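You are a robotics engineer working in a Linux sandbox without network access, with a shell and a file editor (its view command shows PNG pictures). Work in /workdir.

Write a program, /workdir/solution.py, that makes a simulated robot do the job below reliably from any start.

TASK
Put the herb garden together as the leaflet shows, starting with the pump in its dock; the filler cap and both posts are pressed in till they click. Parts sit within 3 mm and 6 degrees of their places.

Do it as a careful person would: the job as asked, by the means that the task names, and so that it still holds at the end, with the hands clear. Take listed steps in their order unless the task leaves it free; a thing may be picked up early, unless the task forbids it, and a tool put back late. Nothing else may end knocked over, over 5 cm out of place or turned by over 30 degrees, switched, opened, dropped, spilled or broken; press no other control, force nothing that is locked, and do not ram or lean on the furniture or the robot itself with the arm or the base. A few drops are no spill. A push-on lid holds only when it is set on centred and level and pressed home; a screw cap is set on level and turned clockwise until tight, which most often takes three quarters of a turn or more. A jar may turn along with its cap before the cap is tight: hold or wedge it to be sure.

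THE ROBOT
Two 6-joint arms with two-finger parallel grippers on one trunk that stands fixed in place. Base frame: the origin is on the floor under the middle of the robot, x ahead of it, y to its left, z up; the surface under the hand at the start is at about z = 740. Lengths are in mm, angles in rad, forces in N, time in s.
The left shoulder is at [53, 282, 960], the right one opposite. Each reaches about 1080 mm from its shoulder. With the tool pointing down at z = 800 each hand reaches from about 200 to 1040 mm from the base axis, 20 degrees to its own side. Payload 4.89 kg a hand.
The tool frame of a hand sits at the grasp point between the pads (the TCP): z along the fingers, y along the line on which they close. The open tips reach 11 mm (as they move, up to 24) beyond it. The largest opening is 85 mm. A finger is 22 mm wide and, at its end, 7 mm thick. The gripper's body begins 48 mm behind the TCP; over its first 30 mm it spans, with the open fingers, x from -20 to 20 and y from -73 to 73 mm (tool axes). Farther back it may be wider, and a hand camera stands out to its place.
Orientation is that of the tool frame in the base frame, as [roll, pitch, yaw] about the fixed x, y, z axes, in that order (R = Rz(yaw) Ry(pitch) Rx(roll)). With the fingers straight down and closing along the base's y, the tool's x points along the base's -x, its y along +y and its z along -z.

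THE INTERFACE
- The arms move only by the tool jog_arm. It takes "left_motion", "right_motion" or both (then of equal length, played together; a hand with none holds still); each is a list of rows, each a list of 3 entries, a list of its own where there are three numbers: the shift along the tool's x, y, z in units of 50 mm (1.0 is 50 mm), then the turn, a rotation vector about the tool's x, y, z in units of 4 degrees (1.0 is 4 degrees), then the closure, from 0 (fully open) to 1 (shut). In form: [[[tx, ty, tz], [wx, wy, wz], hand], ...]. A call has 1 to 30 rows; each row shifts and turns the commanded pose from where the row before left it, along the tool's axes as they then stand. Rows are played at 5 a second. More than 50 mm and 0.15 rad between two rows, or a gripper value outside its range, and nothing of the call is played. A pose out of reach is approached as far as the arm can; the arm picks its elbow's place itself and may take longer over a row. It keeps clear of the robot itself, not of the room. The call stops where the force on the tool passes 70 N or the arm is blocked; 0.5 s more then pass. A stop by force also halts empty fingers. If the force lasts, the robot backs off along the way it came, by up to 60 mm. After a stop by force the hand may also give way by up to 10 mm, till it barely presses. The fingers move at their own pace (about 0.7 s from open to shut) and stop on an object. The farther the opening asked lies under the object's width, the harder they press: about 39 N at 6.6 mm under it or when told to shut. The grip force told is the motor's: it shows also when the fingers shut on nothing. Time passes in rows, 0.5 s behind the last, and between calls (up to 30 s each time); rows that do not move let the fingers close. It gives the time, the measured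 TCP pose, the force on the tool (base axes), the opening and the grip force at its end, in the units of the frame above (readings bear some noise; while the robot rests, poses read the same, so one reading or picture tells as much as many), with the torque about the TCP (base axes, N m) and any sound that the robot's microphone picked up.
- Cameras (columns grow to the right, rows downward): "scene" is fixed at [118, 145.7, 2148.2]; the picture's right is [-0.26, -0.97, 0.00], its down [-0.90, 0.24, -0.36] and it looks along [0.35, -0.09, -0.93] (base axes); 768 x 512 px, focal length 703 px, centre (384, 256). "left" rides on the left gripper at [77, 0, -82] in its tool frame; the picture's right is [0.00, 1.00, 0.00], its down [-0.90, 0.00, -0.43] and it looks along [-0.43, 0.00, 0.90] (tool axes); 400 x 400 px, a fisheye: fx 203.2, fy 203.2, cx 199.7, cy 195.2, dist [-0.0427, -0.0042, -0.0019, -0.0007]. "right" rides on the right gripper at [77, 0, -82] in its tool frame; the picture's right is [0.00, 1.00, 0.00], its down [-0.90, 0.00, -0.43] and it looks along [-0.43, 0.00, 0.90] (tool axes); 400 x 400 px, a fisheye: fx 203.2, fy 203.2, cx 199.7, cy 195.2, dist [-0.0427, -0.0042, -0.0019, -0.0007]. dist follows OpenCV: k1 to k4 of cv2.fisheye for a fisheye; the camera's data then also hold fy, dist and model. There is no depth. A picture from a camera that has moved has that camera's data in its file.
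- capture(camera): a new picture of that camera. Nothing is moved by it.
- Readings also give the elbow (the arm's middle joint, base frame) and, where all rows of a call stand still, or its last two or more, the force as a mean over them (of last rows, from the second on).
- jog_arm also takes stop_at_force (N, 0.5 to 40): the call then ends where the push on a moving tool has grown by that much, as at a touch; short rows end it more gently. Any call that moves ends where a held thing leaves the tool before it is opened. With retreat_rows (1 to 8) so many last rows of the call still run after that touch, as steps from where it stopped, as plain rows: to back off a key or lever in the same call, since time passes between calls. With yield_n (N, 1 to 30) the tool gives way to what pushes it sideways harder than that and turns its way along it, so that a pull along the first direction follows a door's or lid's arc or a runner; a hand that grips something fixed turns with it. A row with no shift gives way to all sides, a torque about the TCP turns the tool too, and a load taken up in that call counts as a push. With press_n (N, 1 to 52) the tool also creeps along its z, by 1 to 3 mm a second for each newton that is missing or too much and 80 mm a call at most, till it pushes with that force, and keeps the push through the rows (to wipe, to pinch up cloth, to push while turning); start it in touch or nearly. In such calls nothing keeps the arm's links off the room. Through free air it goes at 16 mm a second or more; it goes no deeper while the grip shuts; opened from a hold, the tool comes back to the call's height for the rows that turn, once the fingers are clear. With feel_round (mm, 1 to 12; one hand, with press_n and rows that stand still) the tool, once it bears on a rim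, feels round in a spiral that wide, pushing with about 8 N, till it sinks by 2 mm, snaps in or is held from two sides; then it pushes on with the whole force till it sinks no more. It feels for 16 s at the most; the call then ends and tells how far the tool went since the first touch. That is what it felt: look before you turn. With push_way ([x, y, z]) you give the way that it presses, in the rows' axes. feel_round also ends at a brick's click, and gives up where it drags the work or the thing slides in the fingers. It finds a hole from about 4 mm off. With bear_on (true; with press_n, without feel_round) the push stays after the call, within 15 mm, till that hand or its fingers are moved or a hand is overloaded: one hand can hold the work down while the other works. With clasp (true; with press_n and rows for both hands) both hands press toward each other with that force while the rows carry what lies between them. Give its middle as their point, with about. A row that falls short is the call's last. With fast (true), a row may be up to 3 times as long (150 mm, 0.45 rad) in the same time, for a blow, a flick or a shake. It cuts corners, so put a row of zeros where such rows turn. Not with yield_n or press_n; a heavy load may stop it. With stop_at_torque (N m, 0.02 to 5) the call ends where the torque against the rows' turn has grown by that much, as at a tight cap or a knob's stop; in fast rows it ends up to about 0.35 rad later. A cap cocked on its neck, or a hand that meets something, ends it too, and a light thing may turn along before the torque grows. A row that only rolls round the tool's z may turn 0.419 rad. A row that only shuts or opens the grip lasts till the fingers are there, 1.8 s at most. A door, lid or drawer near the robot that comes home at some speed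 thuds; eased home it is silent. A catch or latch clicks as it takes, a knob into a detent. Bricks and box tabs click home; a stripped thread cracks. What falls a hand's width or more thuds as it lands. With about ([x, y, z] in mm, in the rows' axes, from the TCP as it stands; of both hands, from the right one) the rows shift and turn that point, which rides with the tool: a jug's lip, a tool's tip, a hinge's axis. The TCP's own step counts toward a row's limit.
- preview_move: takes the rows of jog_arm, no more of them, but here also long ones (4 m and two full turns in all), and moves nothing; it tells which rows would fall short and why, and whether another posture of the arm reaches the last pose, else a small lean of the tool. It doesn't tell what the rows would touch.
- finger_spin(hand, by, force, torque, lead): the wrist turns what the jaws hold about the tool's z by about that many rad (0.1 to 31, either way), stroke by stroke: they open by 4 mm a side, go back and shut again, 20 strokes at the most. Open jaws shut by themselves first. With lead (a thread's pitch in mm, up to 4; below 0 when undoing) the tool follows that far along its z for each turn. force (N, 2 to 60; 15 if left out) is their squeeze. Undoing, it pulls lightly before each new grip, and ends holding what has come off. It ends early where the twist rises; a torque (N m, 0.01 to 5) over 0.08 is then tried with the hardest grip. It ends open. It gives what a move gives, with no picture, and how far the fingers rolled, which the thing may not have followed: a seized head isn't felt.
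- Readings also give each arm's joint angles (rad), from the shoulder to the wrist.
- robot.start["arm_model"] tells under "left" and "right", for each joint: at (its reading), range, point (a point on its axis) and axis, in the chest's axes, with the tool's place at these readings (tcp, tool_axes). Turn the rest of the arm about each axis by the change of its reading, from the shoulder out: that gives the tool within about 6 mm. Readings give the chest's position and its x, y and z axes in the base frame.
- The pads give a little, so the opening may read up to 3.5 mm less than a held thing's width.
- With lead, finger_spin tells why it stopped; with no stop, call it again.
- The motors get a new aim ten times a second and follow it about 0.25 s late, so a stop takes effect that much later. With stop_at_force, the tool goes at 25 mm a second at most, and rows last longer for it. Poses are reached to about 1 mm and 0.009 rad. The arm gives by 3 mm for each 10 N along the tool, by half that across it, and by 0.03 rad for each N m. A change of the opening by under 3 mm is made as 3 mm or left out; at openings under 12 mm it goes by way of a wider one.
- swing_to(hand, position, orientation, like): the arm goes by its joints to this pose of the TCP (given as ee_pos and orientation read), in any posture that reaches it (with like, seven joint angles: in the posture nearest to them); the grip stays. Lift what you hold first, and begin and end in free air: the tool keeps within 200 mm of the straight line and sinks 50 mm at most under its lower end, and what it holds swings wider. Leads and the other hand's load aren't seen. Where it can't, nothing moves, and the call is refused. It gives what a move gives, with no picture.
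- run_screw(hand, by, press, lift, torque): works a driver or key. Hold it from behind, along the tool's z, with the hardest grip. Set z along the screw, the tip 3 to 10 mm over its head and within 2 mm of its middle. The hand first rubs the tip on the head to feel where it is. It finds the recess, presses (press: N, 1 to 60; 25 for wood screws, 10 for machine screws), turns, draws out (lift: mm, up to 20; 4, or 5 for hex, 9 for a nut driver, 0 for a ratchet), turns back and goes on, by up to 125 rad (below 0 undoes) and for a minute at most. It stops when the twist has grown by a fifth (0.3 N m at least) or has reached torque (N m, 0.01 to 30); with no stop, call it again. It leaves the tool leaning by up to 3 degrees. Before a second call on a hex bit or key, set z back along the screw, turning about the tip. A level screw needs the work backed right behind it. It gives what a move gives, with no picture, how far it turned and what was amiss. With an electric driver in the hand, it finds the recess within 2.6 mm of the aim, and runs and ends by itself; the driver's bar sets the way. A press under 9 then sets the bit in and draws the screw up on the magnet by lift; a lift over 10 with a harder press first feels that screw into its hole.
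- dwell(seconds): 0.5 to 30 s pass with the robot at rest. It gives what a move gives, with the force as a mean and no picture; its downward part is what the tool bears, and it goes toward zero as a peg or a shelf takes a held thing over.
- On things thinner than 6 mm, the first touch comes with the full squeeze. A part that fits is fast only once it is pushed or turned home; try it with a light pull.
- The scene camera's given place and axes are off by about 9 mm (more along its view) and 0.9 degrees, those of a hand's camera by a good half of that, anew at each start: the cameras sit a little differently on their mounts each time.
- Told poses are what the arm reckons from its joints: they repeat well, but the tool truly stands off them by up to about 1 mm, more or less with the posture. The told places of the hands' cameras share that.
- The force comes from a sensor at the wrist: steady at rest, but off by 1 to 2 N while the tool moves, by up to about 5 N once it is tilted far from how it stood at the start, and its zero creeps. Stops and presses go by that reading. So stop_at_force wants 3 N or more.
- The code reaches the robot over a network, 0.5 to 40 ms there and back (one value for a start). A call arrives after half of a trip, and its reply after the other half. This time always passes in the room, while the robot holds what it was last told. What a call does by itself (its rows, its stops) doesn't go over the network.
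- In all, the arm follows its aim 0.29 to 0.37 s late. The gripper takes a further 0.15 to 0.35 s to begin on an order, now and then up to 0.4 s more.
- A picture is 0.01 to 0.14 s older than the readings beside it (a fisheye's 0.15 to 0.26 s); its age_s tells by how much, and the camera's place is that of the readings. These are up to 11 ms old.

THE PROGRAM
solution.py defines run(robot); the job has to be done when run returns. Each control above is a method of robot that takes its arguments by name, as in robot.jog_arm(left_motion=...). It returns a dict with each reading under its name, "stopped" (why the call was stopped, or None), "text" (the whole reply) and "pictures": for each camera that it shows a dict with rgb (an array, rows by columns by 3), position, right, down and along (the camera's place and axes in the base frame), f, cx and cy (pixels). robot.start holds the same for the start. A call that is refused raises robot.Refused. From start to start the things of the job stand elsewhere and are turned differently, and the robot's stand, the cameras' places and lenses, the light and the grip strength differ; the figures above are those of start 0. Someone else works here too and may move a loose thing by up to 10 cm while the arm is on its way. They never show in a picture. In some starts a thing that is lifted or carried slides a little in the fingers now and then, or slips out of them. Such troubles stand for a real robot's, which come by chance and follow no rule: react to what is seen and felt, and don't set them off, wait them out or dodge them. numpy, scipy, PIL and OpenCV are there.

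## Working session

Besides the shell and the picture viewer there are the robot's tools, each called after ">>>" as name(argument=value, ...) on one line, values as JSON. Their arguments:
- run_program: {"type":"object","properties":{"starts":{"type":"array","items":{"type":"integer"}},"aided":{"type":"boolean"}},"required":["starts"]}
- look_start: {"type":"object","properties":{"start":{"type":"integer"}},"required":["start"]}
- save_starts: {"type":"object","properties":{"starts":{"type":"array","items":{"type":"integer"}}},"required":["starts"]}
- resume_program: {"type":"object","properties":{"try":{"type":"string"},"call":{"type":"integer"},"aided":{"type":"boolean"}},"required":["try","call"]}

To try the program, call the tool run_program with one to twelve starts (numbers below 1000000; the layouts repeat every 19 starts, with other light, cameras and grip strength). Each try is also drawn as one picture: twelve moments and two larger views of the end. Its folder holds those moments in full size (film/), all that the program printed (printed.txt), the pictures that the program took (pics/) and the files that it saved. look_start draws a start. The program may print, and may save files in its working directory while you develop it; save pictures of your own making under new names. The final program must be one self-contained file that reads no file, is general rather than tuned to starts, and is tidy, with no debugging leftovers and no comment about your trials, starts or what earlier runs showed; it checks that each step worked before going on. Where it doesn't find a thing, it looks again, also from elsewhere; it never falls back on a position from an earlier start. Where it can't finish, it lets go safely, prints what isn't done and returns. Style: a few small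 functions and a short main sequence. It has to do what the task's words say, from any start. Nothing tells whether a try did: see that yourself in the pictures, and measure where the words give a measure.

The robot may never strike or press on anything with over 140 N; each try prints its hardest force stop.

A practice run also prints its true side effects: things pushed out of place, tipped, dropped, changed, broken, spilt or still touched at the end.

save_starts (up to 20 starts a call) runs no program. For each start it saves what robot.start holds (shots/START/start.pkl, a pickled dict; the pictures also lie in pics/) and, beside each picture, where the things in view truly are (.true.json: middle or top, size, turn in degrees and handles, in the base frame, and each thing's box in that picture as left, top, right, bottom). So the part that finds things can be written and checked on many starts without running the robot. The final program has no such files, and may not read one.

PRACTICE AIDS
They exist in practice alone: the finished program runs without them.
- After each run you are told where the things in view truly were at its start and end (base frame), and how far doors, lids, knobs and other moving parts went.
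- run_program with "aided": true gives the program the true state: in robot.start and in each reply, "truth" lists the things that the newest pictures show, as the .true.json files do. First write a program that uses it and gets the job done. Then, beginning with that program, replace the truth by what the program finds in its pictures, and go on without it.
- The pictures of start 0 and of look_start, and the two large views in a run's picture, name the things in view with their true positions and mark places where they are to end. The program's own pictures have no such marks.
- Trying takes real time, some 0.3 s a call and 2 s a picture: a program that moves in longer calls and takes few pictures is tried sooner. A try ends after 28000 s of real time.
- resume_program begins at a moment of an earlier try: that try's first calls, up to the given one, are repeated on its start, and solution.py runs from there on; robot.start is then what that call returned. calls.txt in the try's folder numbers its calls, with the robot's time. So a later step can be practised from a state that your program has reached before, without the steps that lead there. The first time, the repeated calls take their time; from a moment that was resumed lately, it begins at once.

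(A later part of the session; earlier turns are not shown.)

```bash
cd /workdir && cat src/a_frames.py src/b_vision.py
```

```text
"""Puts the herb garden together with the two hands and their cameras. Lengths in mm, angles in degrees."""
from dataclasses import dataclass

import cv2
import numpy as np
from numpy.linalg import inv, norm
from scipy.ndimage import gaussian_filter1d, map_coordinates
from scipy.optimize import least_squares
from scipy.spatial.transform import Rotation


class Trouble(Exception):
    """A step did not work out."""


# ---------------------------------------------------------------- poses

def frame(x=0, y=0, z=0, yaw=0, pitch=0, roll=0):
    """A 4 x 4 pose, or a stack of them where the arguments are arrays."""
    values = np.stack(np.broadcast_arrays(x, y, z, yaw, pitch, roll), -1).astype(float)
    flat = values.reshape(-1, 6)
    poses = np.tile(np.eye(4), (len(flat), 1, 1))
    poses[:, :3, :3] = Rotation.from_euler('ZYX', flat[:, 3:], degrees=True).as_matrix()
    poses[:, :3, 3] = flat[:, :3]
    return poses.reshape(values.shape[:-1] + (4, 4))


def numbers(pose):
    """The arguments of frame that give this pose."""
    (xx, _, _), (xy, _, _), (xz, yz, zz) = pose[:3, :3]
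    return np.r_[pose[:3, 3], np.degrees([np.arctan2(xy, xx), np.arctan2(-xz, np.hypot(xx, xy)), np.arctan2(yz, zz)])]


def carry(pose, points):
    """Points given in a pose's own frame, in the frame around it."""
    return points @ np.swapaxes(pose[..., :3, :3], -1, -2) + pose[..., None, :3, 3]


def unit(vectors):
    return vectors / (norm(vectors, axis=-1, keepdims=True) + 1e-9)


def gap(a, b):
    return norm(a[:3, 3] - b[:3, 3])


UP = np.array([0., 0., 1.])
DOWN = frame(pitch=180)  # a tool with its fingers straight down and its camera toward the robot

# ---------------------------------------------------------------- seeing

GREEN, WHITE, BLUE, RED, BLACK, BROWN, PALE = range(7)


def tints(rgb):
    """One map for each colour, bright where the picture has that colour."""
    r, g, b = rgb.astype(float).transpose(2, 0, 1)
    green = g - (r + b) / 2
    black = -90 * np.log(np.maximum(r, b) + 30)
    brown = np.minimum(3 * (r - g), 150 - r)
    pale = 3 * np.minimum.reduce([g - b, g - r + 15, 30 - green]) + 0.6 * g
    return np.stack([green, np.minimum(r, b), (b - r) / 2, (r - g) / 2, black, brown, pale])


def edges(colour, rings, hole=False):
    """Points on the edges of a solid (or hole) whose corners lie in these level rings.

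    A row holds the point, the normals of the two faces that meet there, and the solid's colour."""
    around, upward = np.roll(rings, -1, 1) - rings, np.diff(rings, axis=0)
    walls = unit(np.cross(around[:-1], upward)) * (-1 if hole else 1)
    lid = np.broadcast_to(UP, walls[:1].shape)
    faces = np.concatenate([-lid, walls, lid])
    groups = [(rings, around, faces[:-1], faces[1:]), (rings[:-1], upward, np.roll(walls, 1, 1), walls)]
    rows = []
    for group in groups[:1 if hole else 2]:
        for start, run, a, b in zip(*(part.reshape(-1, 3) for part in group)):
            count = int(norm(run) ** 0.6 / 1.6) + 1
            rows += [np.r_[start + run * (i + 0.5) / count, a, b, colour] for i in range(count)]
    return np.array(rows)


def turned(colour, *profile, at=(0, 0), hole=False):
    """A round solid from pairs of height and radius."""
    turn = np.radians(np.arange(0, 360, 15))
    rings = [np.c_[at[0] + r * np.cos(turn), at[1] + r * np.sin(turn), 0 * turn + z] for z, r in profile]
    return edges(colour, np.array(rings), hole)


def block(colour, length, width, foot, top, at=(0, 0), hole=False):
    corners = np.array([[1, -1], [1, 1], [-1, 1], [-1, -1]]) * (length / 2, width / 2) + at
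    return edges(colour, np.array([np.c_[corners, [z] * 4] for z in (foot, top)]), hole)


class View:
    """A picture of a hand's camera, with the hand itself blanked out."""

    def __init__(self, hand, picture):
        self.hand, self.pose, self.lens = hand, hand.pose, picture
        blank = np.full(picture['rgb'].shape[:2], 1, np.uint8)
        cv2.circle(blank, (round(picture['cx']), round(picture['cy'])), round(picture['f']), 0, -1)
        for *centre, radius in gripper(hand.width):
            seen = carry(inv(hand.mount), np.array([centre]))
            size = picture['f'] * (radius + 4) / norm(seen)
            cv2.circle(blank, tuple(self.pixels(seen)[0].astype(int).tolist()), int(size), 1, -1)
        self.tints = np.where(blank, np.nan, tints(picture['rgb']))

    def camera(self):
        return self.pose @ self.hand.mount

    def pixels(self, points):
        """Where points given in the camera's frame show in the picture."""
        lens, aside = self.lens, norm(points[..., :2], axis=-1, keepdims=True) + 1e-9
        angle = np.minimum(np.arctan2(aside, points[..., 2:]), 1.4)
        bent = angle * np.polyval([*lens['dist'][::-1], 1], angle ** 2)
        return points[..., :2] * bent / aside * (lens['f'], lens['fy']) + (lens['cx'], lens['cy'])

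    def tint(self, colours, pixels):
        where = np.broadcast_arrays(colours, pixels[..., 1], pixels[..., 0])
        return map_coordinates(self.tints, where, order=1, cval=np.nan)

    def outline(self, shape, poses):
        """The shape's outline at each pose: the pose's index, the points, their outward directions and colours."""
        eyes = (inv(poses) @ self.camera())[:, :3, 3]
        points, a, b = shape[:, :3], shape[:, 3:6], shape[:, 6:9]
        facing_a, facing_b = (eyes @ n.T - (points * n).sum(1) for n in (a, b))
        i, k = np.nonzero(facing_a * facing_b < 0)
        return i, points[k], unit(a[k] * abs(facing_b[i, k, None]) + b[k] * abs(facing_a[i, k, None])), shape[k, 9]


def match(shape, poses, views, probe=2.):
    """For each pose, the share of the shape's outline that shows with the right colour inside."""
    hits, seen, whole = np.zeros((3, len(poses)))
    for view in views:
        i, points, outward, colours = view.outline(shape, poses)
        pairs = points[:, None] + outward[:, None] * np.array([[-probe], [probe]])
        inner, outer = view.tint(colours[:, None], view.pixels(carry((inv(view.camera()) @ poses)[i], pairs))).T
        contrast = np.tanh((inner - outer) / 25)
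        hits += np.bincount(i, np.nan_to_num(contrast), len(poses))
        seen += np.bincount(i, np.isfinite(contrast), len(poses))
        whole += np.bincount(i, minlength=len(poses))
    return hits / np.maximum(seen, 0.5 * whole / len(views) + 1)


def trace(shape, pose, view, reach):
    """Outline points of the shape, the edges seen within reach (pixels) of them, and the directions across."""
    _, points, outward, colours = view.outline(shape, pose[None])
    placed = inv(view.camera()) @ pose
    expected = view.pixels(carry(placed, points))
    across = unit(view.pixels(carry(placed, points + outward)) - expected)
    steps = np.arange(-reach - 1.5, reach + 1.6, 0.1)
    profiles = view.tint(colours[:, None], expected[:, None] + across[:, None] * steps[:, None])
    slopes = np.nan_to_num(-10 * gaussian_filter1d(profiles, 7, axis=1, order=1, mode='nearest'))
    offsets = steps[slopes.argmax(1)]
    good = (abs(offsets) < reach) & (slopes.max(1) > 3) & np.isfinite(profiles).all(1)
    return points[good], (expected + across * offsets[:, None])[good], across[good]


def fit(shape, pose, views, spread, mount_spread=(0,) * 6, reaches=(4, 2.5, 1.5, 1.5)):
    """The pose at which the shape's outline lies on the edges in the views.

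    The spreads tell how far the pose and the camera's mount may be off; the mount is corrected too."""
    scale = np.r_[spread, mount_spread, 0.4]
    free, hand = np.nonzero(scale)[0], views[-1].hand
    first, mount, shifts = pose, hand.mount, np.zeros(len(scale))

    def apply(values):
        shifts[free] = values * scale[free]
        hand.mount = mount @ frame(*shifts[6:12])
        return first @ frame(*shifts[:6])

    def misfit(values, traces):
        trial = apply(values)
        return np.concatenate([0.3 * values] + [
            ((view.pixels(carry(inv(view.camera()) @ trial, points)) - found) * across).sum(1) + shifts[12]
            for view, (points, found, across) in zip(views, traces)])

    values = np.zeros(len(free))
    for reach in reaches:
        traces = [trace(shape, pose, view, reach) for view in views]
        values = least_squares(misfit, values, args=(traces,), loss='cauchy', f_scale=0.25 * reach, max_nfev=20).x
        pose = apply(values)
    return pose


def peaks(shape, around, views, span, step, turns, count, apart):
    """The poses on a grid about the given one that match best, at some distance from one another."""
    x, y = (np.arange(-(half // step), half // step + 1) * step for half in span)
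    x, y, yaw = (axis.ravel() for axis in np.meshgrid(x, y, turns))
    poses = frame(x, y) @ around @ frame(yaw=yaw)
    sparse = shape[np.random.default_rng(0).permutation(len(shape))[:200]]
    scores = np.concatenate([match(sparse, poses[i:i + 4000], views, 0.7 * step + 1) for i in range(0, len(poses), 4000)])
    best = []
    while len(best) < count and scores.max() > 0:
        best.append(poses[scores.argmax()])
        scores[norm(poses[:, :3, 3] - best[-1][:3, 3], axis=1) < apart] = 0
    return best
```

```bash
cd /workdir && cat src/c_hand.py src/d_kit.py
```

```text
# ---------------------------------------------------------------- the hands

def tip(opening):
    """How far the finger tips reach beyond the TCP."""
    return np.sqrt(57.15 ** 2 - (opening / 2 - 5.4) ** 2) - 32.85


def gripper(opening):
    """Balls (centre and radius, in the tool's frame) that fill the fingers and the palm."""
    side, end = opening / 2, tip(opening)
    pads = [(x, side + 4, end - back, 4) for x in (-7, 0, 7) for back in (4, 12, 22, 33)]
    links = [(side + 7, end - 14), (side + 12, end - 27), (side + 17, end - 39), (side + 23, end - 51),
             (side + 7, end - 45), (side / 2 + 10, end / 2 - 61), (side / 2 + 40, end - 67)]
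    palm = [(x, y, -82, 20) for x in (-19, 19) for y in (8, 26)]
    balls = np.array(pads + [(x, y, z, 8) for x in (-6, 6) for y, z in links] + palm)
    return np.vstack([balls, balls * (1, -1, 1, 1)])


class Hand:
    """One arm with its gripper and camera."""

    def __init__(self, robot, side):
        self.robot, self.side, self.out = robot, side, 1 if side == 'left' else -1
        self.read(robot.start)
        self.aim, self.opening = self.pose, 85
        self.held, self.hold = None, None  # the thing in the fingers and its pose in the tool's frame
        self.rest = frame(400, 290 * self.out, 1060) @ DOWN
        picture = robot.start['pictures'][side]
        camera = frame(*picture['position'])
        camera[:3, :3] = Rotation.from_matrix(np.c_[picture['right'], picture['down'], picture['along']]).as_matrix()
        self.mount = inv(self.pose) @ camera

    def read(self, reply):
        roll, pitch, yaw = np.degrees(reply[self.side + '_orientation'])
        self.pose = frame(*reply[self.side + '_ee_pos'], yaw, pitch, roll)
        self.width, self.force = reply[self.side + '_grip_width'], np.array(reply[self.side + '_force'])
        self.reply = reply

    def play(self, poses, **options):
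        """Runs through the poses, one a row, and tells whether the call was stopped."""
        rows = []
        for pose in poses:
            step, self.aim = inv(self.aim) @ pose, pose
            turn = Rotation.from_matrix(step[:3, :3]).as_rotvec(degrees=True)
            rows.append([list(step[:3, 3] / 50), list(turn / 4), 1 - self.opening / 85])
        self.read(self.robot.jog_arm(**{self.side + '_motion': rows}, **options))
        lag = numbers(inv(self.aim) @ self.pose)
        off_course = self.reply['stopped'] or norm(lag) > 3
        self.aim = self.aim @ frame(*lag * (1 if off_course else 0.3))
        return self.reply['stopped']

    def posture(self, poses):
        """For tool poses: balls that fill the arm, the reach to spare, the arm's bearing and the wrist's twist."""
        shoulder, along = np.array([60, 420 * self.out, 960]), poses[:, :3, 2]
        wrist = poses[:, :3, 3] - 242 * along - shoulder
        bearing = np.arctan2(wrist[:, 1], wrist[:, 0]) + self.out * np.arcsin(134 / norm(wrist[:, :2], axis=1).clip(134))
        across = np.c_[-np.sin(bearing), np.cos(bearing), 0 * bearing]
        link = unit(np.cross(along, across))
        joint = wrist - 100 * link + 134 * self.out * across
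        span = norm(joint, axis=1, keepdims=True)
        ahead = (span ** 2 + 425 ** 2 - 392 ** 2) / (2 * span)
        elbow = unit(joint) * ahead + np.cross(unit(joint), across) * np.sqrt((425 ** 2 - ahead ** 2).clip(0))
        centres = [wrist + 130 * along, wrist + 65 * along, wrist, wrist - 100 * link, *np.linspace(joint, elbow, 6)]
        twist = np.arctan2(-(link * poses[:, :3, 1]).sum(1), -(link * poses[:, :3, 0]).sum(1))
        return np.stack(centres, 1) + shoulder, 817 - span[:, 0], np.degrees(bearing), np.degrees(twist)

    def angles(self, pose):
        """A tool pose as numbers, with the yaw counted within the wrist's travel."""
        values = numbers(pose @ DOWN)
        _, _, bearing, twist = self.posture(pose[None])
        values[3] += 360 * np.round((bearing[0] + twist[0] - values[3]) / 360)
        return values

    def path(self, stops, step=40):
        """Poses at even steps from the present aim through the stops."""
        corners, poses = [self.angles(pose) for pose in [self.aim, *stops]], []
        for a, b in zip(corners, corners[1:]):
            count = int(np.ceil(max(norm(b[:3] - a[:3]) / step, abs(b[3:] - a[3:]).sum() / 7.5)))
            poses += list(frame(*np.linspace(a, b, count + 1).T) @ DOWN)[1:]
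        return poses or [stops[-1]]

    def move(self, *stops):
        """Goes through the stops and comes to rest at the last."""
        poses = self.path(stops) + [stops[-1]] * 2
        for first in range(0, len(poses), 30):
            if self.play(poses[first:first + 30]):
                raise Trouble(f'the {self.side} arm was stopped: {self.reply["stopped"]}')

    def creep(self, target):
        """Goes slowly toward the target and tells whether it touched something on the way."""
        return bool(self.play(self.path([target], step=10) + [target] * 2, stop_at_force=5))

    def press(self, force):
        """Feels round for the hole under what is held and presses it straight down."""
        self.play([self.aim] * 2, press_n=force, feel_round=4, push_way=list(-self.aim[2, :3]))
        self.aim = self.pose

    def grip(self, opening):
        self.opening = opening
        self.play([self.aim])

    def look(self):
        return View(self, self.robot.capture(camera=self.side)['pictures'][self.side])

# ---------------------------------------------------------------- the kit

TABLE, TRAY = 740, 744
ANY_TURN, HALF_TURN = np.arange(0, 360, 10), np.array([0, 180])


@dataclass(eq=False)
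class Kind:
    """A kind of part, described in a frame at the middle of its foot."""
    name: str
    shape: np.ndarray       # what the cameras look for
    bodies: list            # what the hands keep clear of: x, y, half length, half width, height, corner radius
    width: float = 0        # between the fingers
    grip: tuple = (0, 0, 0, 0)  # x, y, height of the finger tips and yaw of the grip
    turns: np.ndarray = None    # the turns that leave the part as it was
    entry: float = 0        # how deep it goes into its seat
    press: float = 0        # the push (N) that makes it click


@dataclass(eq=False)
class Thing:
    kind: Kind
    pose: np.ndarray
    loose: bool = True


def round_body(radius, height, x=0, y=0):
    return x, y, radius, radius, height, radius


CELLS = [(x, 22) for x in (-84, -28, 28, 84)]
SOCKETS = [(-134, 22), (134, 22)]
FLOAT_HOLE, FILLER_HOLE, DOCK = (-100, -36), (100, -36), (127, 11)
HOLES = [(cell, 19.3) for cell in CELLS] + [(FLOAT_HOLE, 7.1), (FILLER_HOLE, 12.8)]

TANK = Kind('tank', np.vstack([block(WHITE, 310, 131.4, 0, 67), block(BLACK, 36, 46, 5, 12, at=DOCK)]),
            [(0, y, 155, 1.5, 67, 0) for y in (-64.5, 64.5)] + [(x, 0, 1.5, 66, 67, 0) for x in (-153.5, 153.5)])
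ROOM = Kind('room about the tank', None, [(0, 0, 600, 600, 4, 0), (0, 260, 215, 100, 320, 0), (855, 0, 300, 600, 900, 0)])
PUMP = Kind('pump', np.vstack([block(BLACK, 40, 30, 0, 38), turned(BLUE, (38, 5), (50, 5))]),
            [(0, 0, 20, 15, 38, 0), round_body(5, 50)], 40, (0, 0, 26, 90), HALF_TURN, entry=10)
DECK = Kind('deck', np.vstack([block(GREEN, 309.6, 132, 9.5, 12)]
                              + [turned(GREEN, (9.5, r), (12, r), at=at, hole=True) for at, r in HOLES]),
            [(0, 0, 155, 66, 12, 0), (0, -26, 30, 6, 32, 0)] + [round_body(12.5, 30, *at) for at in SOCKETS],
            12, (0, -26, 16, 0), np.array([0]), entry=9)
BASKET = Kind('basket', np.vstack([turned(BLACK, (46.5, 15.6), (46.6, 15.6)),
                                   turned(BLACK, (0, 13), (35, 21), (37, 21), (47, 19))]),
              [round_body(21, 37), round_body(19, 47.5)], 38, (0, 0, 39, 0), ANY_TURN, entry=35)
PELLET = Kind('pellet', turned(BROWN, (0, 9.3), (51, 13.8)), [round_body(13.5, 54)], 27, (0, 0, 44, 0), ANY_TURN, entry=45)
DOME = Kind('dome', turned(PALE, (23.5, 20.8), (28.7, 19), (32.8, 13), (35, 4)),
            [round_body(23, 35)], 44, (0, 0, 10, 0), ANY_TURN, entry=22)
CAP = Kind('filler cap', np.vstack([turned(BLUE, (7, 17), (9.5, 17)), turned(BLUE, (9.5, 9), (25, 9))]),
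           [round_body(17, 9.5), round_body(9, 25)], 18, (0, 0, 13, 0), ANY_TURN, entry=7, press=35)
FLOAT = Kind('float stick', np.vstack([turned(WHITE, (20, 6.5), (46, 6.5)), turned(WHITE, (46, 11), (50, 11)),
                                       turned(RED, (50, 7), (81, 7))]),
             [round_body(11, 50), round_body(7, 81)], 14, (0, 0, 60, 0), ANY_TURN, entry=46)
POST = Kind('post', np.vstack([turned(WHITE, (25, 8), (152, 8)), turned(BLACK, (152, 4), (166, 4))]),
            [round_body(8, 166)], 16, (0, 0, 125, 0), ANY_TURN, entry=18, press=35)
BAR = Kind('light bar', np.vstack([block(WHITE, 304, 40, 0, 16), block(GREEN, 200, 14, 15.9, 16)]
                                  + [turned(WHITE, (15, 5.4), (16, 5.4), at=(x, 0), hole=True) for x, _ in SOCKETS]),
           [(0, 0, 152, 20, 16, 0)], 40, (0, 0, 4, 0), HALF_TURN, entry=14)

# The leaflet's steps: the part, what it goes on, and its seat there.
STEPS = [(PUMP, TANK, frame(*DOCK, 7, 90)), (DECK, TANK, frame(z=59))]
STEPS += [(kind, DECK, frame(*cell, z)) for kind, z in ((BASKET, -23), (PELLET, -20), (DOME, 14)) for cell in CELLS]
STEPS += [(CAP, DECK, frame(*FILLER_HOLE, 5)), (FLOAT, DECK, frame(*FLOAT_HOLE, -34))]
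STEPS += [(POST, DECK, frame(*socket, 12)) for socket in SOCKETS[::-1]] + [(BAR, DECK, frame(0, 22, 164))]
```

```bash
cd /workdir && cat src/e_plan.py src/f_bench.py; cat dev/trace.py dev/off.py
```

```text
# ---------------------------------------------------------------- planning

def clearances(things, centres, radii):
    """For each set of balls, the least distance to each of the things."""
    result = []
    for thing in things:
        local, least = carry(inv(thing.pose), centres), np.inf
        for x, y, length, width, height, corner in thing.kind.bodies:
            beyond = abs(local[..., :2] - (x, y)) - (length - corner, width - corner)
            beside = norm(beyond.clip(0), axis=-1) + beyond.max(-1).clip(None, 0) - corner
            above = local[..., 2] - height
            distance = np.where((beside > 0) & (above > 0), np.hypot(beside, above), np.maximum(beside, above))
            least = np.minimum(least, (distance - radii).min(-1))
        result.append(least)
    return np.stack(result, -1)


def risk(hand, poses, opening, things, comfort=4, load=np.zeros((0, 3))):
    """How tight these tool poses are, in reach and in room; infinite where they can't be taken."""
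    arm, spare, _, twist = hand.posture(poses)
    balls = np.vstack([gripper(opening), (83, 0, -95, 30), np.c_[load, np.zeros(len(load))]])
    centres = np.concatenate([carry(poses, balls[:, :3]), arm], 1)
    room = clearances(things, centres, np.r_[balls[:, 3], 45, 45, [58] * 8])
    cost = 20 * np.exp(-room.clip(0) / comfort).sum(1) + 20 * np.exp(-spare.clip(0) / 20) + (twist / 110) ** 2
    return np.where((room.min(1) > 1) & (spare > 4) & (abs(twist) < 165), cost, np.inf)


def raised(poses, by):
    return frame(z=by) @ poses


def overhead(poses, kind):
    """The poses straight above these from which a hand travels with such a part."""
    return raised(poses, np.maximum(kind.entry + 30, 930 - poses[..., 2, 3]))


def work_risk(hand, poses, thing, things):
    """The risk of gripping or releasing the thing at these tool poses and of rising from there."""
    opening = thing.kind.width + 10
    return risk(hand, poses, opening, things + [thing]) + risk(hand, overhead(poses, thing.kind), opening, things)


def grasps(kind, pitch):
    """Tool poses, in the part's frame, that grip it with the fingers leaning by the pitch."""
    x, y, tips, yaw = kind.grip
    lean = np.radians(abs(pitch))
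    turns = kind.turns if len(kind.turns) > 1 else HALF_TURN
    middle = frame(x, y, tips + 11 * (np.cos(lean) + np.sin(lean)), yaw + turns, pitch)
    return middle @ DOWN @ frame(z=11 - tip(kind.width))


def plan(hands, thing, goal, things):
    """The cost, hand and grasp (in the thing's frame) of the best way to bring the thing to the goal."""
    others, best = [other for other in things if other is not thing], (np.inf, None, None)
    for hand in hands:
        for pitch in sorted(range(-60, 61, 10), key=abs):
            lean_cost = abs(pitch) / 2.5 + 12 * (hand.out * thing.pose[1, 3] < hand.out * goal[1, 3] - 50)
            if lean_cost > best[0]:
                break
            options = grasps(thing.kind, pitch)
            taking = work_risk(hand, thing.pose @ options, thing, others)
            if np.isfinite(taking.min()):
                giving = work_risk(hand, goal @ options, Thing(thing.kind, goal), others)
                costs = lean_cost + taking + (giving.min() if len(thing.kind.turns) > 1 else giving)
                if costs.min() < best[0]:
                    best = costs.min(), hand, options[costs.argmin()]
    return best


def route(hand, target, things):
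    """Two poses through which the hand and its load get to the target over whatever is in the way."""
    load = np.zeros((0, 3))
    if hand.held:
        load = carry(hand.hold, hand.held.kind.shape[::6, :3] * (1, 1, 0))
    others, best = [thing for thing in things if thing is not hand.held], (np.inf, None)
    level = max(hand.aim[2, 3], target[2, 3])
    for inward in (0, 60, 150):
        for extra in (0, 25, 50, 90, 130, 180):
            if 0.03 * (inward + extra) > best[0]:
                break
            stops = [frame(*inward * unit(hand.rest[:2, 3] - end[:2, 3]), level + extra - end[2, 3]) @ end
                     for end in (hand.aim, target)]
            path = np.array(hand.path(stops + [target], step=15))
            cost = risk(hand, path, hand.width, others, 10, load).mean() + 0.03 * (inward + extra)
            if cost < best[0]:
                best = cost, stops
    if best[1] is None:
        raise Trouble(f'the {hand.side} hand has no free way')
    return best[1]

# ---------------------------------------------------------------- the work

SEEN = 0.42  # the match from which a part counts as seen
LOOSE_PARTS = {'left': {PUMP: 1, CAP: 1, FLOAT: 1, POST: 2, BAR: 1}, 'right': {BASKET: 4, PELLET: 4, DOME: 4}}


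def is_round(kind):
    return kind.turns is ANY_TURN


def slack(kind, shift, height=0):
    """The spread of a fit for a part that stands level."""
    return shift, shift, height, 0 if is_round(kind) else shift / 2, 0, 0


def search(kind, views, around, span, count=1):
    """Up to count poses near the given one, within the span (x, y), at which such a part shows."""
    size = abs(kind.shape[:, :2]).max()
    step = 12 if size > 100 else 5
    turn = 0 if is_round(kind) else np.degrees(step / size)
    turns = np.arange(-(30 // turn), 30 // turn + 1) * turn if turn else [0]
    found = []
    for pose in peaks(kind.shape, around, views, span, step, turns, count + 2, size + 10):
        pose = peaks(kind.shape, pose, views, (step, step), step / 3, turn * np.linspace(-0.6, 0.6, 5), 1, 1) or [pose]
        pose = fit(kind.shape, pose[0], views, slack(kind, 3, 0 if size > 100 else 3))
        found.append((match(kind.shape, pose[None], views)[0], pose))
    return [pose for score, pose in sorted(found, key=lambda entry: -entry[0]) if score > SEEN][:count]


def woodiness(points, views):
    """The share of these points that show the reddish table top."""
    reds = np.concatenate([view.tint(RED, view.pixels(carry(inv(view.camera()), points))) for view in views])
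    return (reds > 6).sum() / max(np.isfinite(reds).sum(), 1)


class Bench:
    """What the robot knows of its work place, and what it does there."""

    def __init__(self, robot):
        self.left, self.right = self.hands = Hand(robot, 'left'), Hand(robot, 'right')
        self.things, self.bases, self.trays = [], {}, {}

    def travel(self, hand, *stops):
        """Brings the other hand out of the way and this one through the stops."""
        for other in self.hands:
            if other is not hand and gap(other.aim, other.rest) > 10:
                other.move(*route(other, other.rest, self.things), other.rest)
        hand.move(*route(hand, stops[0], self.things), *stops)

    def look_from(self, hand, x, y, z, yaw):
        """A view from this place, or from the nearest one toward the hand's rest that is free."""
        poses = frame(*np.linspace((x, y, z), hand.rest[:3, 3], 30).T, yaw) @ DOWN
        hand.opening = 85
        self.travel(hand, poses[np.argmax(risk(hand, poses, 85, self.things, 10) < 12)])
        return hand.look()

    def calibrate(self, hand, thing, height):
        """Finds how the camera really sits on the hand, from views of a large part."""
        spots = [(thing.pose @ frame(along))[:2, 3] for along in (-60, 0, 60)]
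        yaws = (-100, 5, 100) if hand is self.left else (-90, 15, 110)
        views = [self.look_from(hand, *spot, height, yaw) for spot, yaw in zip(spots[::-1], yaws)]
        views.append(self.look_from(hand, *spots[1], height + 100, -20 * hand.out))
        thing.pose = fit(thing.kind.shape, thing.pose, views, slack(thing.kind, 8), (6, 6, 10, 0.6, 0.6, 0.6),
                         (14, 9, 6, 4, 2.5, 1.5, 1.5))
        if match(thing.kind.shape, thing.pose[None], views)[0] < SEEN:
            raise Trouble(f'the {hand.side} camera does not see the {thing.kind.name} clearly')

    def find_bases(self):
        """Finds the tank and the deck, and calibrates both cameras on them."""
        self.right.move(self.right.rest)
        views = []
        for x, y in ((700, 150), (820, 250), (600, 50), (600, 350)):
            self.left.move(frame(x, y, 1060) @ DOWN)
            views.append(self.left.look())
            decks = search(DECK, views, frame(780, 250, TRAY), (220, 250))
            tanks = search(TANK, views, frame(820, 0, TABLE, -90), (220, 220))
            if decks and tanks:
                break
        else:
            raise Trouble('the tank or the deck was not found')
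        tank, deck = self.bases[TANK], self.bases[DECK] = Thing(TANK, tanks[0], False), Thing(DECK, decks[0])
        self.things = [tank, deck, Thing(ROOM, tank.pose, False)]
        self.calibrate(self.left, deck, 870)
        tank.pose = self.things[2].pose = fit(TANK.shape, tank.pose, views, slack(TANK, 8), reaches=(9, 6, 4, 2.5))
        self.trays = {'left': deck.pose[:2, 3] + (0, 140), 'right': tank.pose[:2, 3] + (-20, -330)}
        self.survey(self.left)
        self.calibrate(self.right, tank, 890)
        self.survey(self.right)

    def survey(self, hand):
        """Finds the parts that are still loose on and about the tray on this hand's side."""
        x, y = self.trays[hand.side]
        height = 1010 if hand is self.left else 950
        rounds = [[(-110, -30, 0), (0, -10, 60), (90, -30, -25)], [(110, 20, 20), (-20, 50, -60), (-170, 30, 30)]]
        wanted = {kind: count - sum(thing.kind is kind and not thing.loose for thing in self.things)
                  for kind, count in LOOSE_PARTS[hand.side].items()}
        views = []
        for spots in rounds:
            views += [self.look_from(hand, x + dx, y + hand.out * dy, height, hand.out * yaw) for dx, dy, yaw in spots]
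            found = [Thing(kind, pose) for kind, count in wanted.items() if count
                     for pose in search(kind, views, frame(x, y, TRAY), (260, 210), count)]
            if len(found) == sum(wanted.values()):
                break
        for thing in found:
            ring = turned(RED, (0, thing.kind.width / 2 + 8), (1, thing.kind.width / 2 + 8))[:, :3]
            thing.pose[2, 3] = TABLE if woodiness(carry(thing.pose, ring), views) > 0.6 else TRAY
            thing.pose = fit(thing.kind.shape, thing.pose, views, slack(thing.kind, 3))
        self.things = [thing for thing in self.things if not (thing.loose and thing.kind in wanted)] + found

    def confirm(self, thing, view, span):
        """Corrects the thing's pose by a close view."""
        kind = thing.kind
        near = peaks(kind.shape, thing.pose, [view], (span, span), 2, [0], 1, 1) or [thing.pose]
        pose = fit(kind.shape, near[0], [view], slack(kind, 2))
        if match(kind.shape, pose[None], [view])[0] < SEEN:
            raise Trouble(f'the {kind.name} is not where it was')
        thing.pose = pose

    def take(self, hand, thing, grasp):
        """Grips the thing and lifts it."""
        kind = thing.kind
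        clear = max(body[4] for body in kind.bodies) - kind.grip[2] + 20
        hand.opening = kind.width + 10
        self.travel(hand, overhead(thing.pose @ grasp, kind), raised(thing.pose @ grasp, clear))
        self.confirm(thing, hand.look(), 6)
        hand.move(raised(thing.pose @ grasp, clear - 10))
        if hand.creep(thing.pose @ grasp):
            raise Trouble(f'the fingers met something beside the {kind.name}')
        self.confirm(thing, hand.look(), 2)
        if gap(hand.pose, thing.pose @ grasp) > 1.2:
            hand.move(thing.pose @ grasp)
        hand.grip(0)
        if abs(hand.width - kind.width) > 4:
            raise Trouble(f'the fingers did not get the {kind.name}')
        x, _, z, _, pitch, _ = numbers(inv(hand.pose) @ thing.pose @ grasp)
        hand.held, hand.hold = thing, frame(x, 0, z, pitch=pitch) @ inv(grasp)
        hand.move(overhead(hand.aim, kind))

    def put(self, hand, base, seat):
        """Sets the held thing into its seat on the base and lets go."""
        thing, kind = hand.held, hand.held.kind
        others = [other for other in self.things if other is not thing]
        options = seat @ frame(yaw=kind.turns) @ inv(hand.hold)
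        costs = work_risk(hand, base.pose @ options, Thing(kind, base.pose @ seat), others)
        tool = options[costs.argmin()]
        self.travel(hand, overhead(base.pose @ tool, kind), raised(base.pose @ tool, kind.entry + 15))
        view = hand.look()
        if base.kind is not ROOM:
            base.pose = fit(base.kind.shape, base.pose, [view], (1, 1, 0, 0.2, 0, 0))
        target = base.pose @ tool
        hand.move(raised(target, kind.entry + 5))
        error = (target @ hand.hold - hand.pose @ hand.hold)[:2, 3]
        target = frame(*error) @ target if norm(error) > 0.6 else target
        hand.creep(raised(target, -6))
        if kind.press or hand.pose[2, 3] - target[2, 3] > 4:
            hand.press(kind.press or 10)
        thing.pose, hand.held = hand.pose @ hand.hold, None
        hand.grip(kind.width + 10)
        hand.move(raised(hand.aim, 50))
        hand.look()
        hand.move(overhead(target, kind))

    def install(self, kind, base, seat):
        """Brings a loose part of this kind into its seat, by way of the table where no hand reaches both."""
        thing = min((thing for thing in self.things if thing.kind is kind and thing.loose), key=lambda t: t.pose[0, 3])
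        cost, hand, grasp = plan(self.hands, thing, base.pose @ seat, self.things)
        if cost > 60:
            room, spot = self.things[2], frame(0, -150, 0, 90 * (kind is PUMP))
            cost, hand, grasp = plan(self.hands, thing, room.pose @ spot, self.things)
            self.take(hand, thing, grasp)
            self.put(hand, room, spot)
            cost, hand, grasp = plan(self.hands, thing, base.pose @ seat, self.things)
        self.take(hand, thing, grasp)
        self.put(hand, base, seat)
        thing.loose = False


def run(robot):
    bench = Bench(robot)
    bench.find_bases()
    for kind, base, seat in STEPS:
        bench.install(kind, bench.bases[base], seat)
        if kind is DECK:
            bench.calibrate(bench.right, bench.bases[DECK], 900)
    for hand in bench.hands:
        bench.travel(hand, hand.rest)


# ======== development tracing (not part of the final program)
import pickle, time, traceback, sys
_NM={'pump':'water pump','light bar':'light bar','filler cap':'filler cap','float stick':'float stick','pellet':'peat pellet','basket':'grow basket','dome':'sprout dome','deck':'grow deck'}
_LOG=[]; _TXT=open('trace.txt','w'); _B=[]
np.set_printoptions(precision=1,suppress=True,linewidth=220)
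def _say(*a): print(*a,file=_TXT,flush=True)
def _true(reply,kind,p):
    c=[t for t in reply.get('truth') or [] if t['name']==_NM.get(kind.name)]
    if not c: return None
    t=min(c,key=lambda t:norm(np.array(t['centre'])-p)); return t
def _err(reply,kind,pose):
    h=max(b[4] for b in kind.bodies); mid=(pose@frame(z=h/2))[:3,3]; t=_true(reply,kind,mid)
    return '-' if t is None else f"true-est {np.array(t['centre'])-mid} tilt {t['tilt']}"+('' if is_round(kind) else f" yaw {(t['yaw']-numbers(pose)[3]+90)%180-90:.1f}")
def _caller():
    f=sys._getframe(2); n=[]
    while f and len(n)<3:
        if not f.f_code.co_name.startswith(('_','<')): n.append(f.f_code.co_name)
        f=f.f_back
    return '/'.join(n[::-1])
_CALLS=[0]
def _wrap():
    play,look=Hand.play,Hand.look
    def _play(s,poses,**k):
        r=play(s,poses,**k); _CALLS[0]+=1; t=s.reply['text']
        extra=' | '.join(l for l in t.split('\n') if l.split(':')[0].strip() not in s.reply or 'sound' in l or 'feel' in l or 'felt' in l)[:300] if (k or r or 'sound' in t) else ''
        _say(f"  #{_CALLS[0]} t{s.reply['t']:.0f} {s.side[0]} {_caller()} n{len(poses)} {numbers(s.pose@DOWN)} w{s.width:.1f} F{s.force}",('HELD '+_err(s.reply,s.held.kind,s.pose@s.hold)) if s.held else '',('STOP '+r[:90]) if r else '',extra)
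        return r
    def _look(s):
        r=s.robot.capture(camera=s.side); _CALLS[0]+=1; pic=r['pictures'][s.side]
        _LOG.append(dict(name=_caller(),call=_CALLS[0],side=s.side,pic=pic,pose=s.pose,width=s.width,truth=r.get('truth'),mount=s.mount,held=(s.held.kind.name,s.hold) if s.held else None,things=[(t.kind.name,t.pose.copy(),t.loose) for t in _B[0].things]))
        _say(f'  #{_CALLS[0]} pic {len(_LOG)-1}'); return View(s,pic)
    Hand.play,Hand.look=_play,_look
    def after(name,note):
        f=getattr(Bench,name,None)
        if f is None: return
        def _g(s,*a,**k):
            try: r=f(s,*a,**k)
            except Trouble as e: _say('TROUBLE',name,e); raise
            _say(name.upper(),note(s,*a)); return r
        setattr(Bench,name,_g)
    init=Bench.__init__
    def _init(s,r): init(s,r); _B.append(s); s._m=[h.mount for h in s.hands]
    Bench.__init__=_init
    last=lambda s:max((h.reply for h in s.hands),key=lambda r:r['t'])
    after('calibrate',lambda s,h,t,*a:f"{h.side} {np.round(numbers(inv(s._m[s.hands.index(h)])@h.mount),2).tolist()} {np.round(numbers(t.pose),2).tolist()} "+_err(h.reply,t.kind,t.pose))
    after('survey',lambda s,h,*a:'\n    '.join(['']+[f'{t.kind.name} {numbers(t.pose)[:4]} '+_err(h.reply,t.kind,t.pose) for t in s.things if t.loose and t.kind in LOOSE_PARTS[h.side]]))
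    after('confirm',lambda s,t,v,*a:f'{t.kind.name} {numbers(t.pose)[:4]} m{match(t.kind.shape,t.pose[None],[v])[0]:.2f} '+_err(v.hand.reply,t.kind,t.pose))
    def _rel(s,kind,base,seat):
        g=base.pose@seat; t=min((t for t in s.things if t.kind is kind),key=lambda t:gap(t.pose,g))
        return f'{kind.name} believed-goal {(t.pose-g)[:3,3]} goal: '+_err(last(s),kind,g)+f' base {numbers(base.pose)[:4]}'
    after('install',_rel)
_wrap(); _run=run
def run(robot):
    t0=time.time()
    try: _run(robot)
    except Exception: _say(traceback.format_exc()); print('EXC',traceback.format_exc()[-200:])
    pickle.dump(_LOG,open('log.pkl','wb')); _say('real',time.time()-t0,'cpu',time.process_time())
import glob,pickle,time,sys
sys.path.insert(0,'/workdir/dev')
for f in sorted(glob.glob('/workdir/src/[a-f]_*.py')): exec(compile(open(f).read(),f,'exec'))
from view import save,grid,up
np.set_printoptions(precision=2,suppress=True,linewidth=200)
class H: pass
def load(f):
    L=pickle.load(open(f,'rb')); hands={}
    for l in L:
        h=hands.setdefault(l['side'],H())
        if not hasattr(h,'mount'): h.mount=h.first=l['mount']
        h.pose,h.width=l['pose'],l['width']; l['view']=View(h,l['pic'])
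    T={}
    for l in L:
        for t in l['truth'] or []: T[(t['name'],tuple(t['centre']))]=t
    return L,hands,list(T.values())
V=lambda L,*n,side=None:[l['view'] for l in L if l['name'] in n and side in (None,l['side'])]
def draw(view,items,k=2,mask=False):
    im=view.lens['rgb'].copy()
    if mask: im[np.isnan(view.tints[0])]+=np.array([60,0,0],np.uint8)
    im=up(im,k).copy()
    for shape,pose in items:
        _,P,_,_=view.outline(shape,pose[None])
        for u in view.pixels(carry(inv(view.camera())@pose,P)): cv2.circle(im,tuple(np.round(((u+.5)*k-.5)*16).astype(int).tolist()),10,(255,0,255),-1,shift=4)
    return im[::-1,::-1]
def crop(view,c,half=40,n=200,items=(),tint=None):
    cam=view.camera(); d=unit(np.array(c)-cam[:3,3]); r=unit(np.cross(d,UP)+1e-6); dn=np.cross(d,r)
    a=(np.arange(n)-n/2+.5)*2*half/n
    P=np.array(c)+a[None,:,None]*r+a[:,None,None]*dn
    m=view.pixels(carry(inv(cam),P)).astype(np.float32)
    src=view.lens['rgb'] if tint is None else np.repeat(np.clip(np.nan_to_num(view.tints[tint[0]]*tint[1]+tint[2]),0,255).astype(np.uint8)[...,None],3,2)
    im=cv2.remap(src,m[...,0],m[...,1],cv2.INTER_CUBIC)
    D=norm(np.array(c)-cam[:3,3])
    for shape,pose in items:
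        Q=carry(pose,view.outline(shape,pose[None])[1])-cam[:3,3]; Q=Q*(D/(Q@d))[:,None]
        for u in np.c_[Q@r,Q@dn]*n/2/half+n/2-.5: cv2.circle(im,tuple(np.round(u*16).astype(int).tolist()),8,(255,0,255),-1,shift=4)
    return im
def loadcal(f):
    cal=pickle.load(open('/workdir/dev/cal.pkl','rb')); L,hands,T=load(f)
    for s,h in hands.items(): h.mount=cal[f,s]
    for l in L: h=hands[l['side']]; h.pose,h.width=l['pose'],l['width']; l['view']=View(h,l['pic'])
    return L,hands,T
def dims(build,x0,cases,reaches=(3,2,1.5,1.5),posefree=(0,1,3)):
    """fit shape dimensions over cases [(pose,views)]; build(x) must keep the point count"""
    x=np.array(x0,float); poses=[c[0] for c in cases]
    for reach in reaches:
        sh=build(x); J=[]
        for i in range(len(x)):
            y=x.copy(); y[i]+=1e-3; J.append((build(y)[:,:3]-sh[:,:3])/1e-3)
        J=np.stack(J,-1); rows=[]; rhs=[]; n=len(x); m=len(posefree)
        for ci,(_,vs) in enumerate(cases):
            for v in vs:
                P,F,A=trace(sh,poses[ci],v,reach)
                if not len(P): continue
                k=np.argmin(norm(P[:,None]-sh[None,:,:3],axis=2),1)
                r=lambda Q,p=poses[ci]:((v.pixels(carry(inv(v.camera())@p,Q))-F)*A).sum(1)
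                r0=r(P); M=np.zeros((len(P),n+m*len(cases)+1)); M[:,-1]=1
                for i in range(n): M[:,i]=(r(P+J[k,:,i]*.01)-r0)/.01
                for j,a in enumerate(posefree): M[:,n+ci*m+j]=(r(P,poses[ci]@frame(*np.eye(6)[a]*.01))-r0)/.01
                rows.append(M); rhs.append(r0)
        M=np.vstack(rows); r0=np.concatenate(rhs); d=np.zeros(M.shape[1])
        for it in range(10):
            w=1/(1+((r0+M@d)/.35)**2); d=-np.linalg.solve(M.T@(M*w[:,None])+np.diag([.05]*(len(d)-1)+[1e9]),M.T@(w*r0))
        x+=d[:n]
        for ci in range(len(cases)):
            s=np.zeros(6); s[list(posefree)]=d[n+ci*m:n+ci*m+m]; poses[ci]=poses[ci]@frame(*s)
    print('dims',x.round(2),'median',np.median(abs(r0+M@d)).round(2),len(r0)); return x,poses
def fixcount(build,x0):
    """freeze sample counts by linearising"""
    x0=np.array(x0,float); s0=build(x0); J=[(build(x0+np.eye(len(x0))[i]*1e-5)-s0)/1e-5 for i in range(len(x0))]
    return lambda x:s0+sum(j*d for j,d in zip(J,x-x0))
def runlog(d):
    L=pickle.load(open(f'/workdir/runs/{d}/log.pkl','rb')); final={l['side']:l['mount'] for l in L}; hands={s:H() for s in final}
    class Lazy(dict):
        def __missing__(l,k):
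            h=hands[l['side']]; h.mount=final[l['side']]; h.pose,h.width=l['pose'],l['width']; return View(h,l['pic'])
    return [Lazy(l) for l in L]
KINDS={k.name:k for k in (TANK,PUMP,DECK,BASKET,PELLET,DOME,CAP,FLOAT,POST,BAR)}
```

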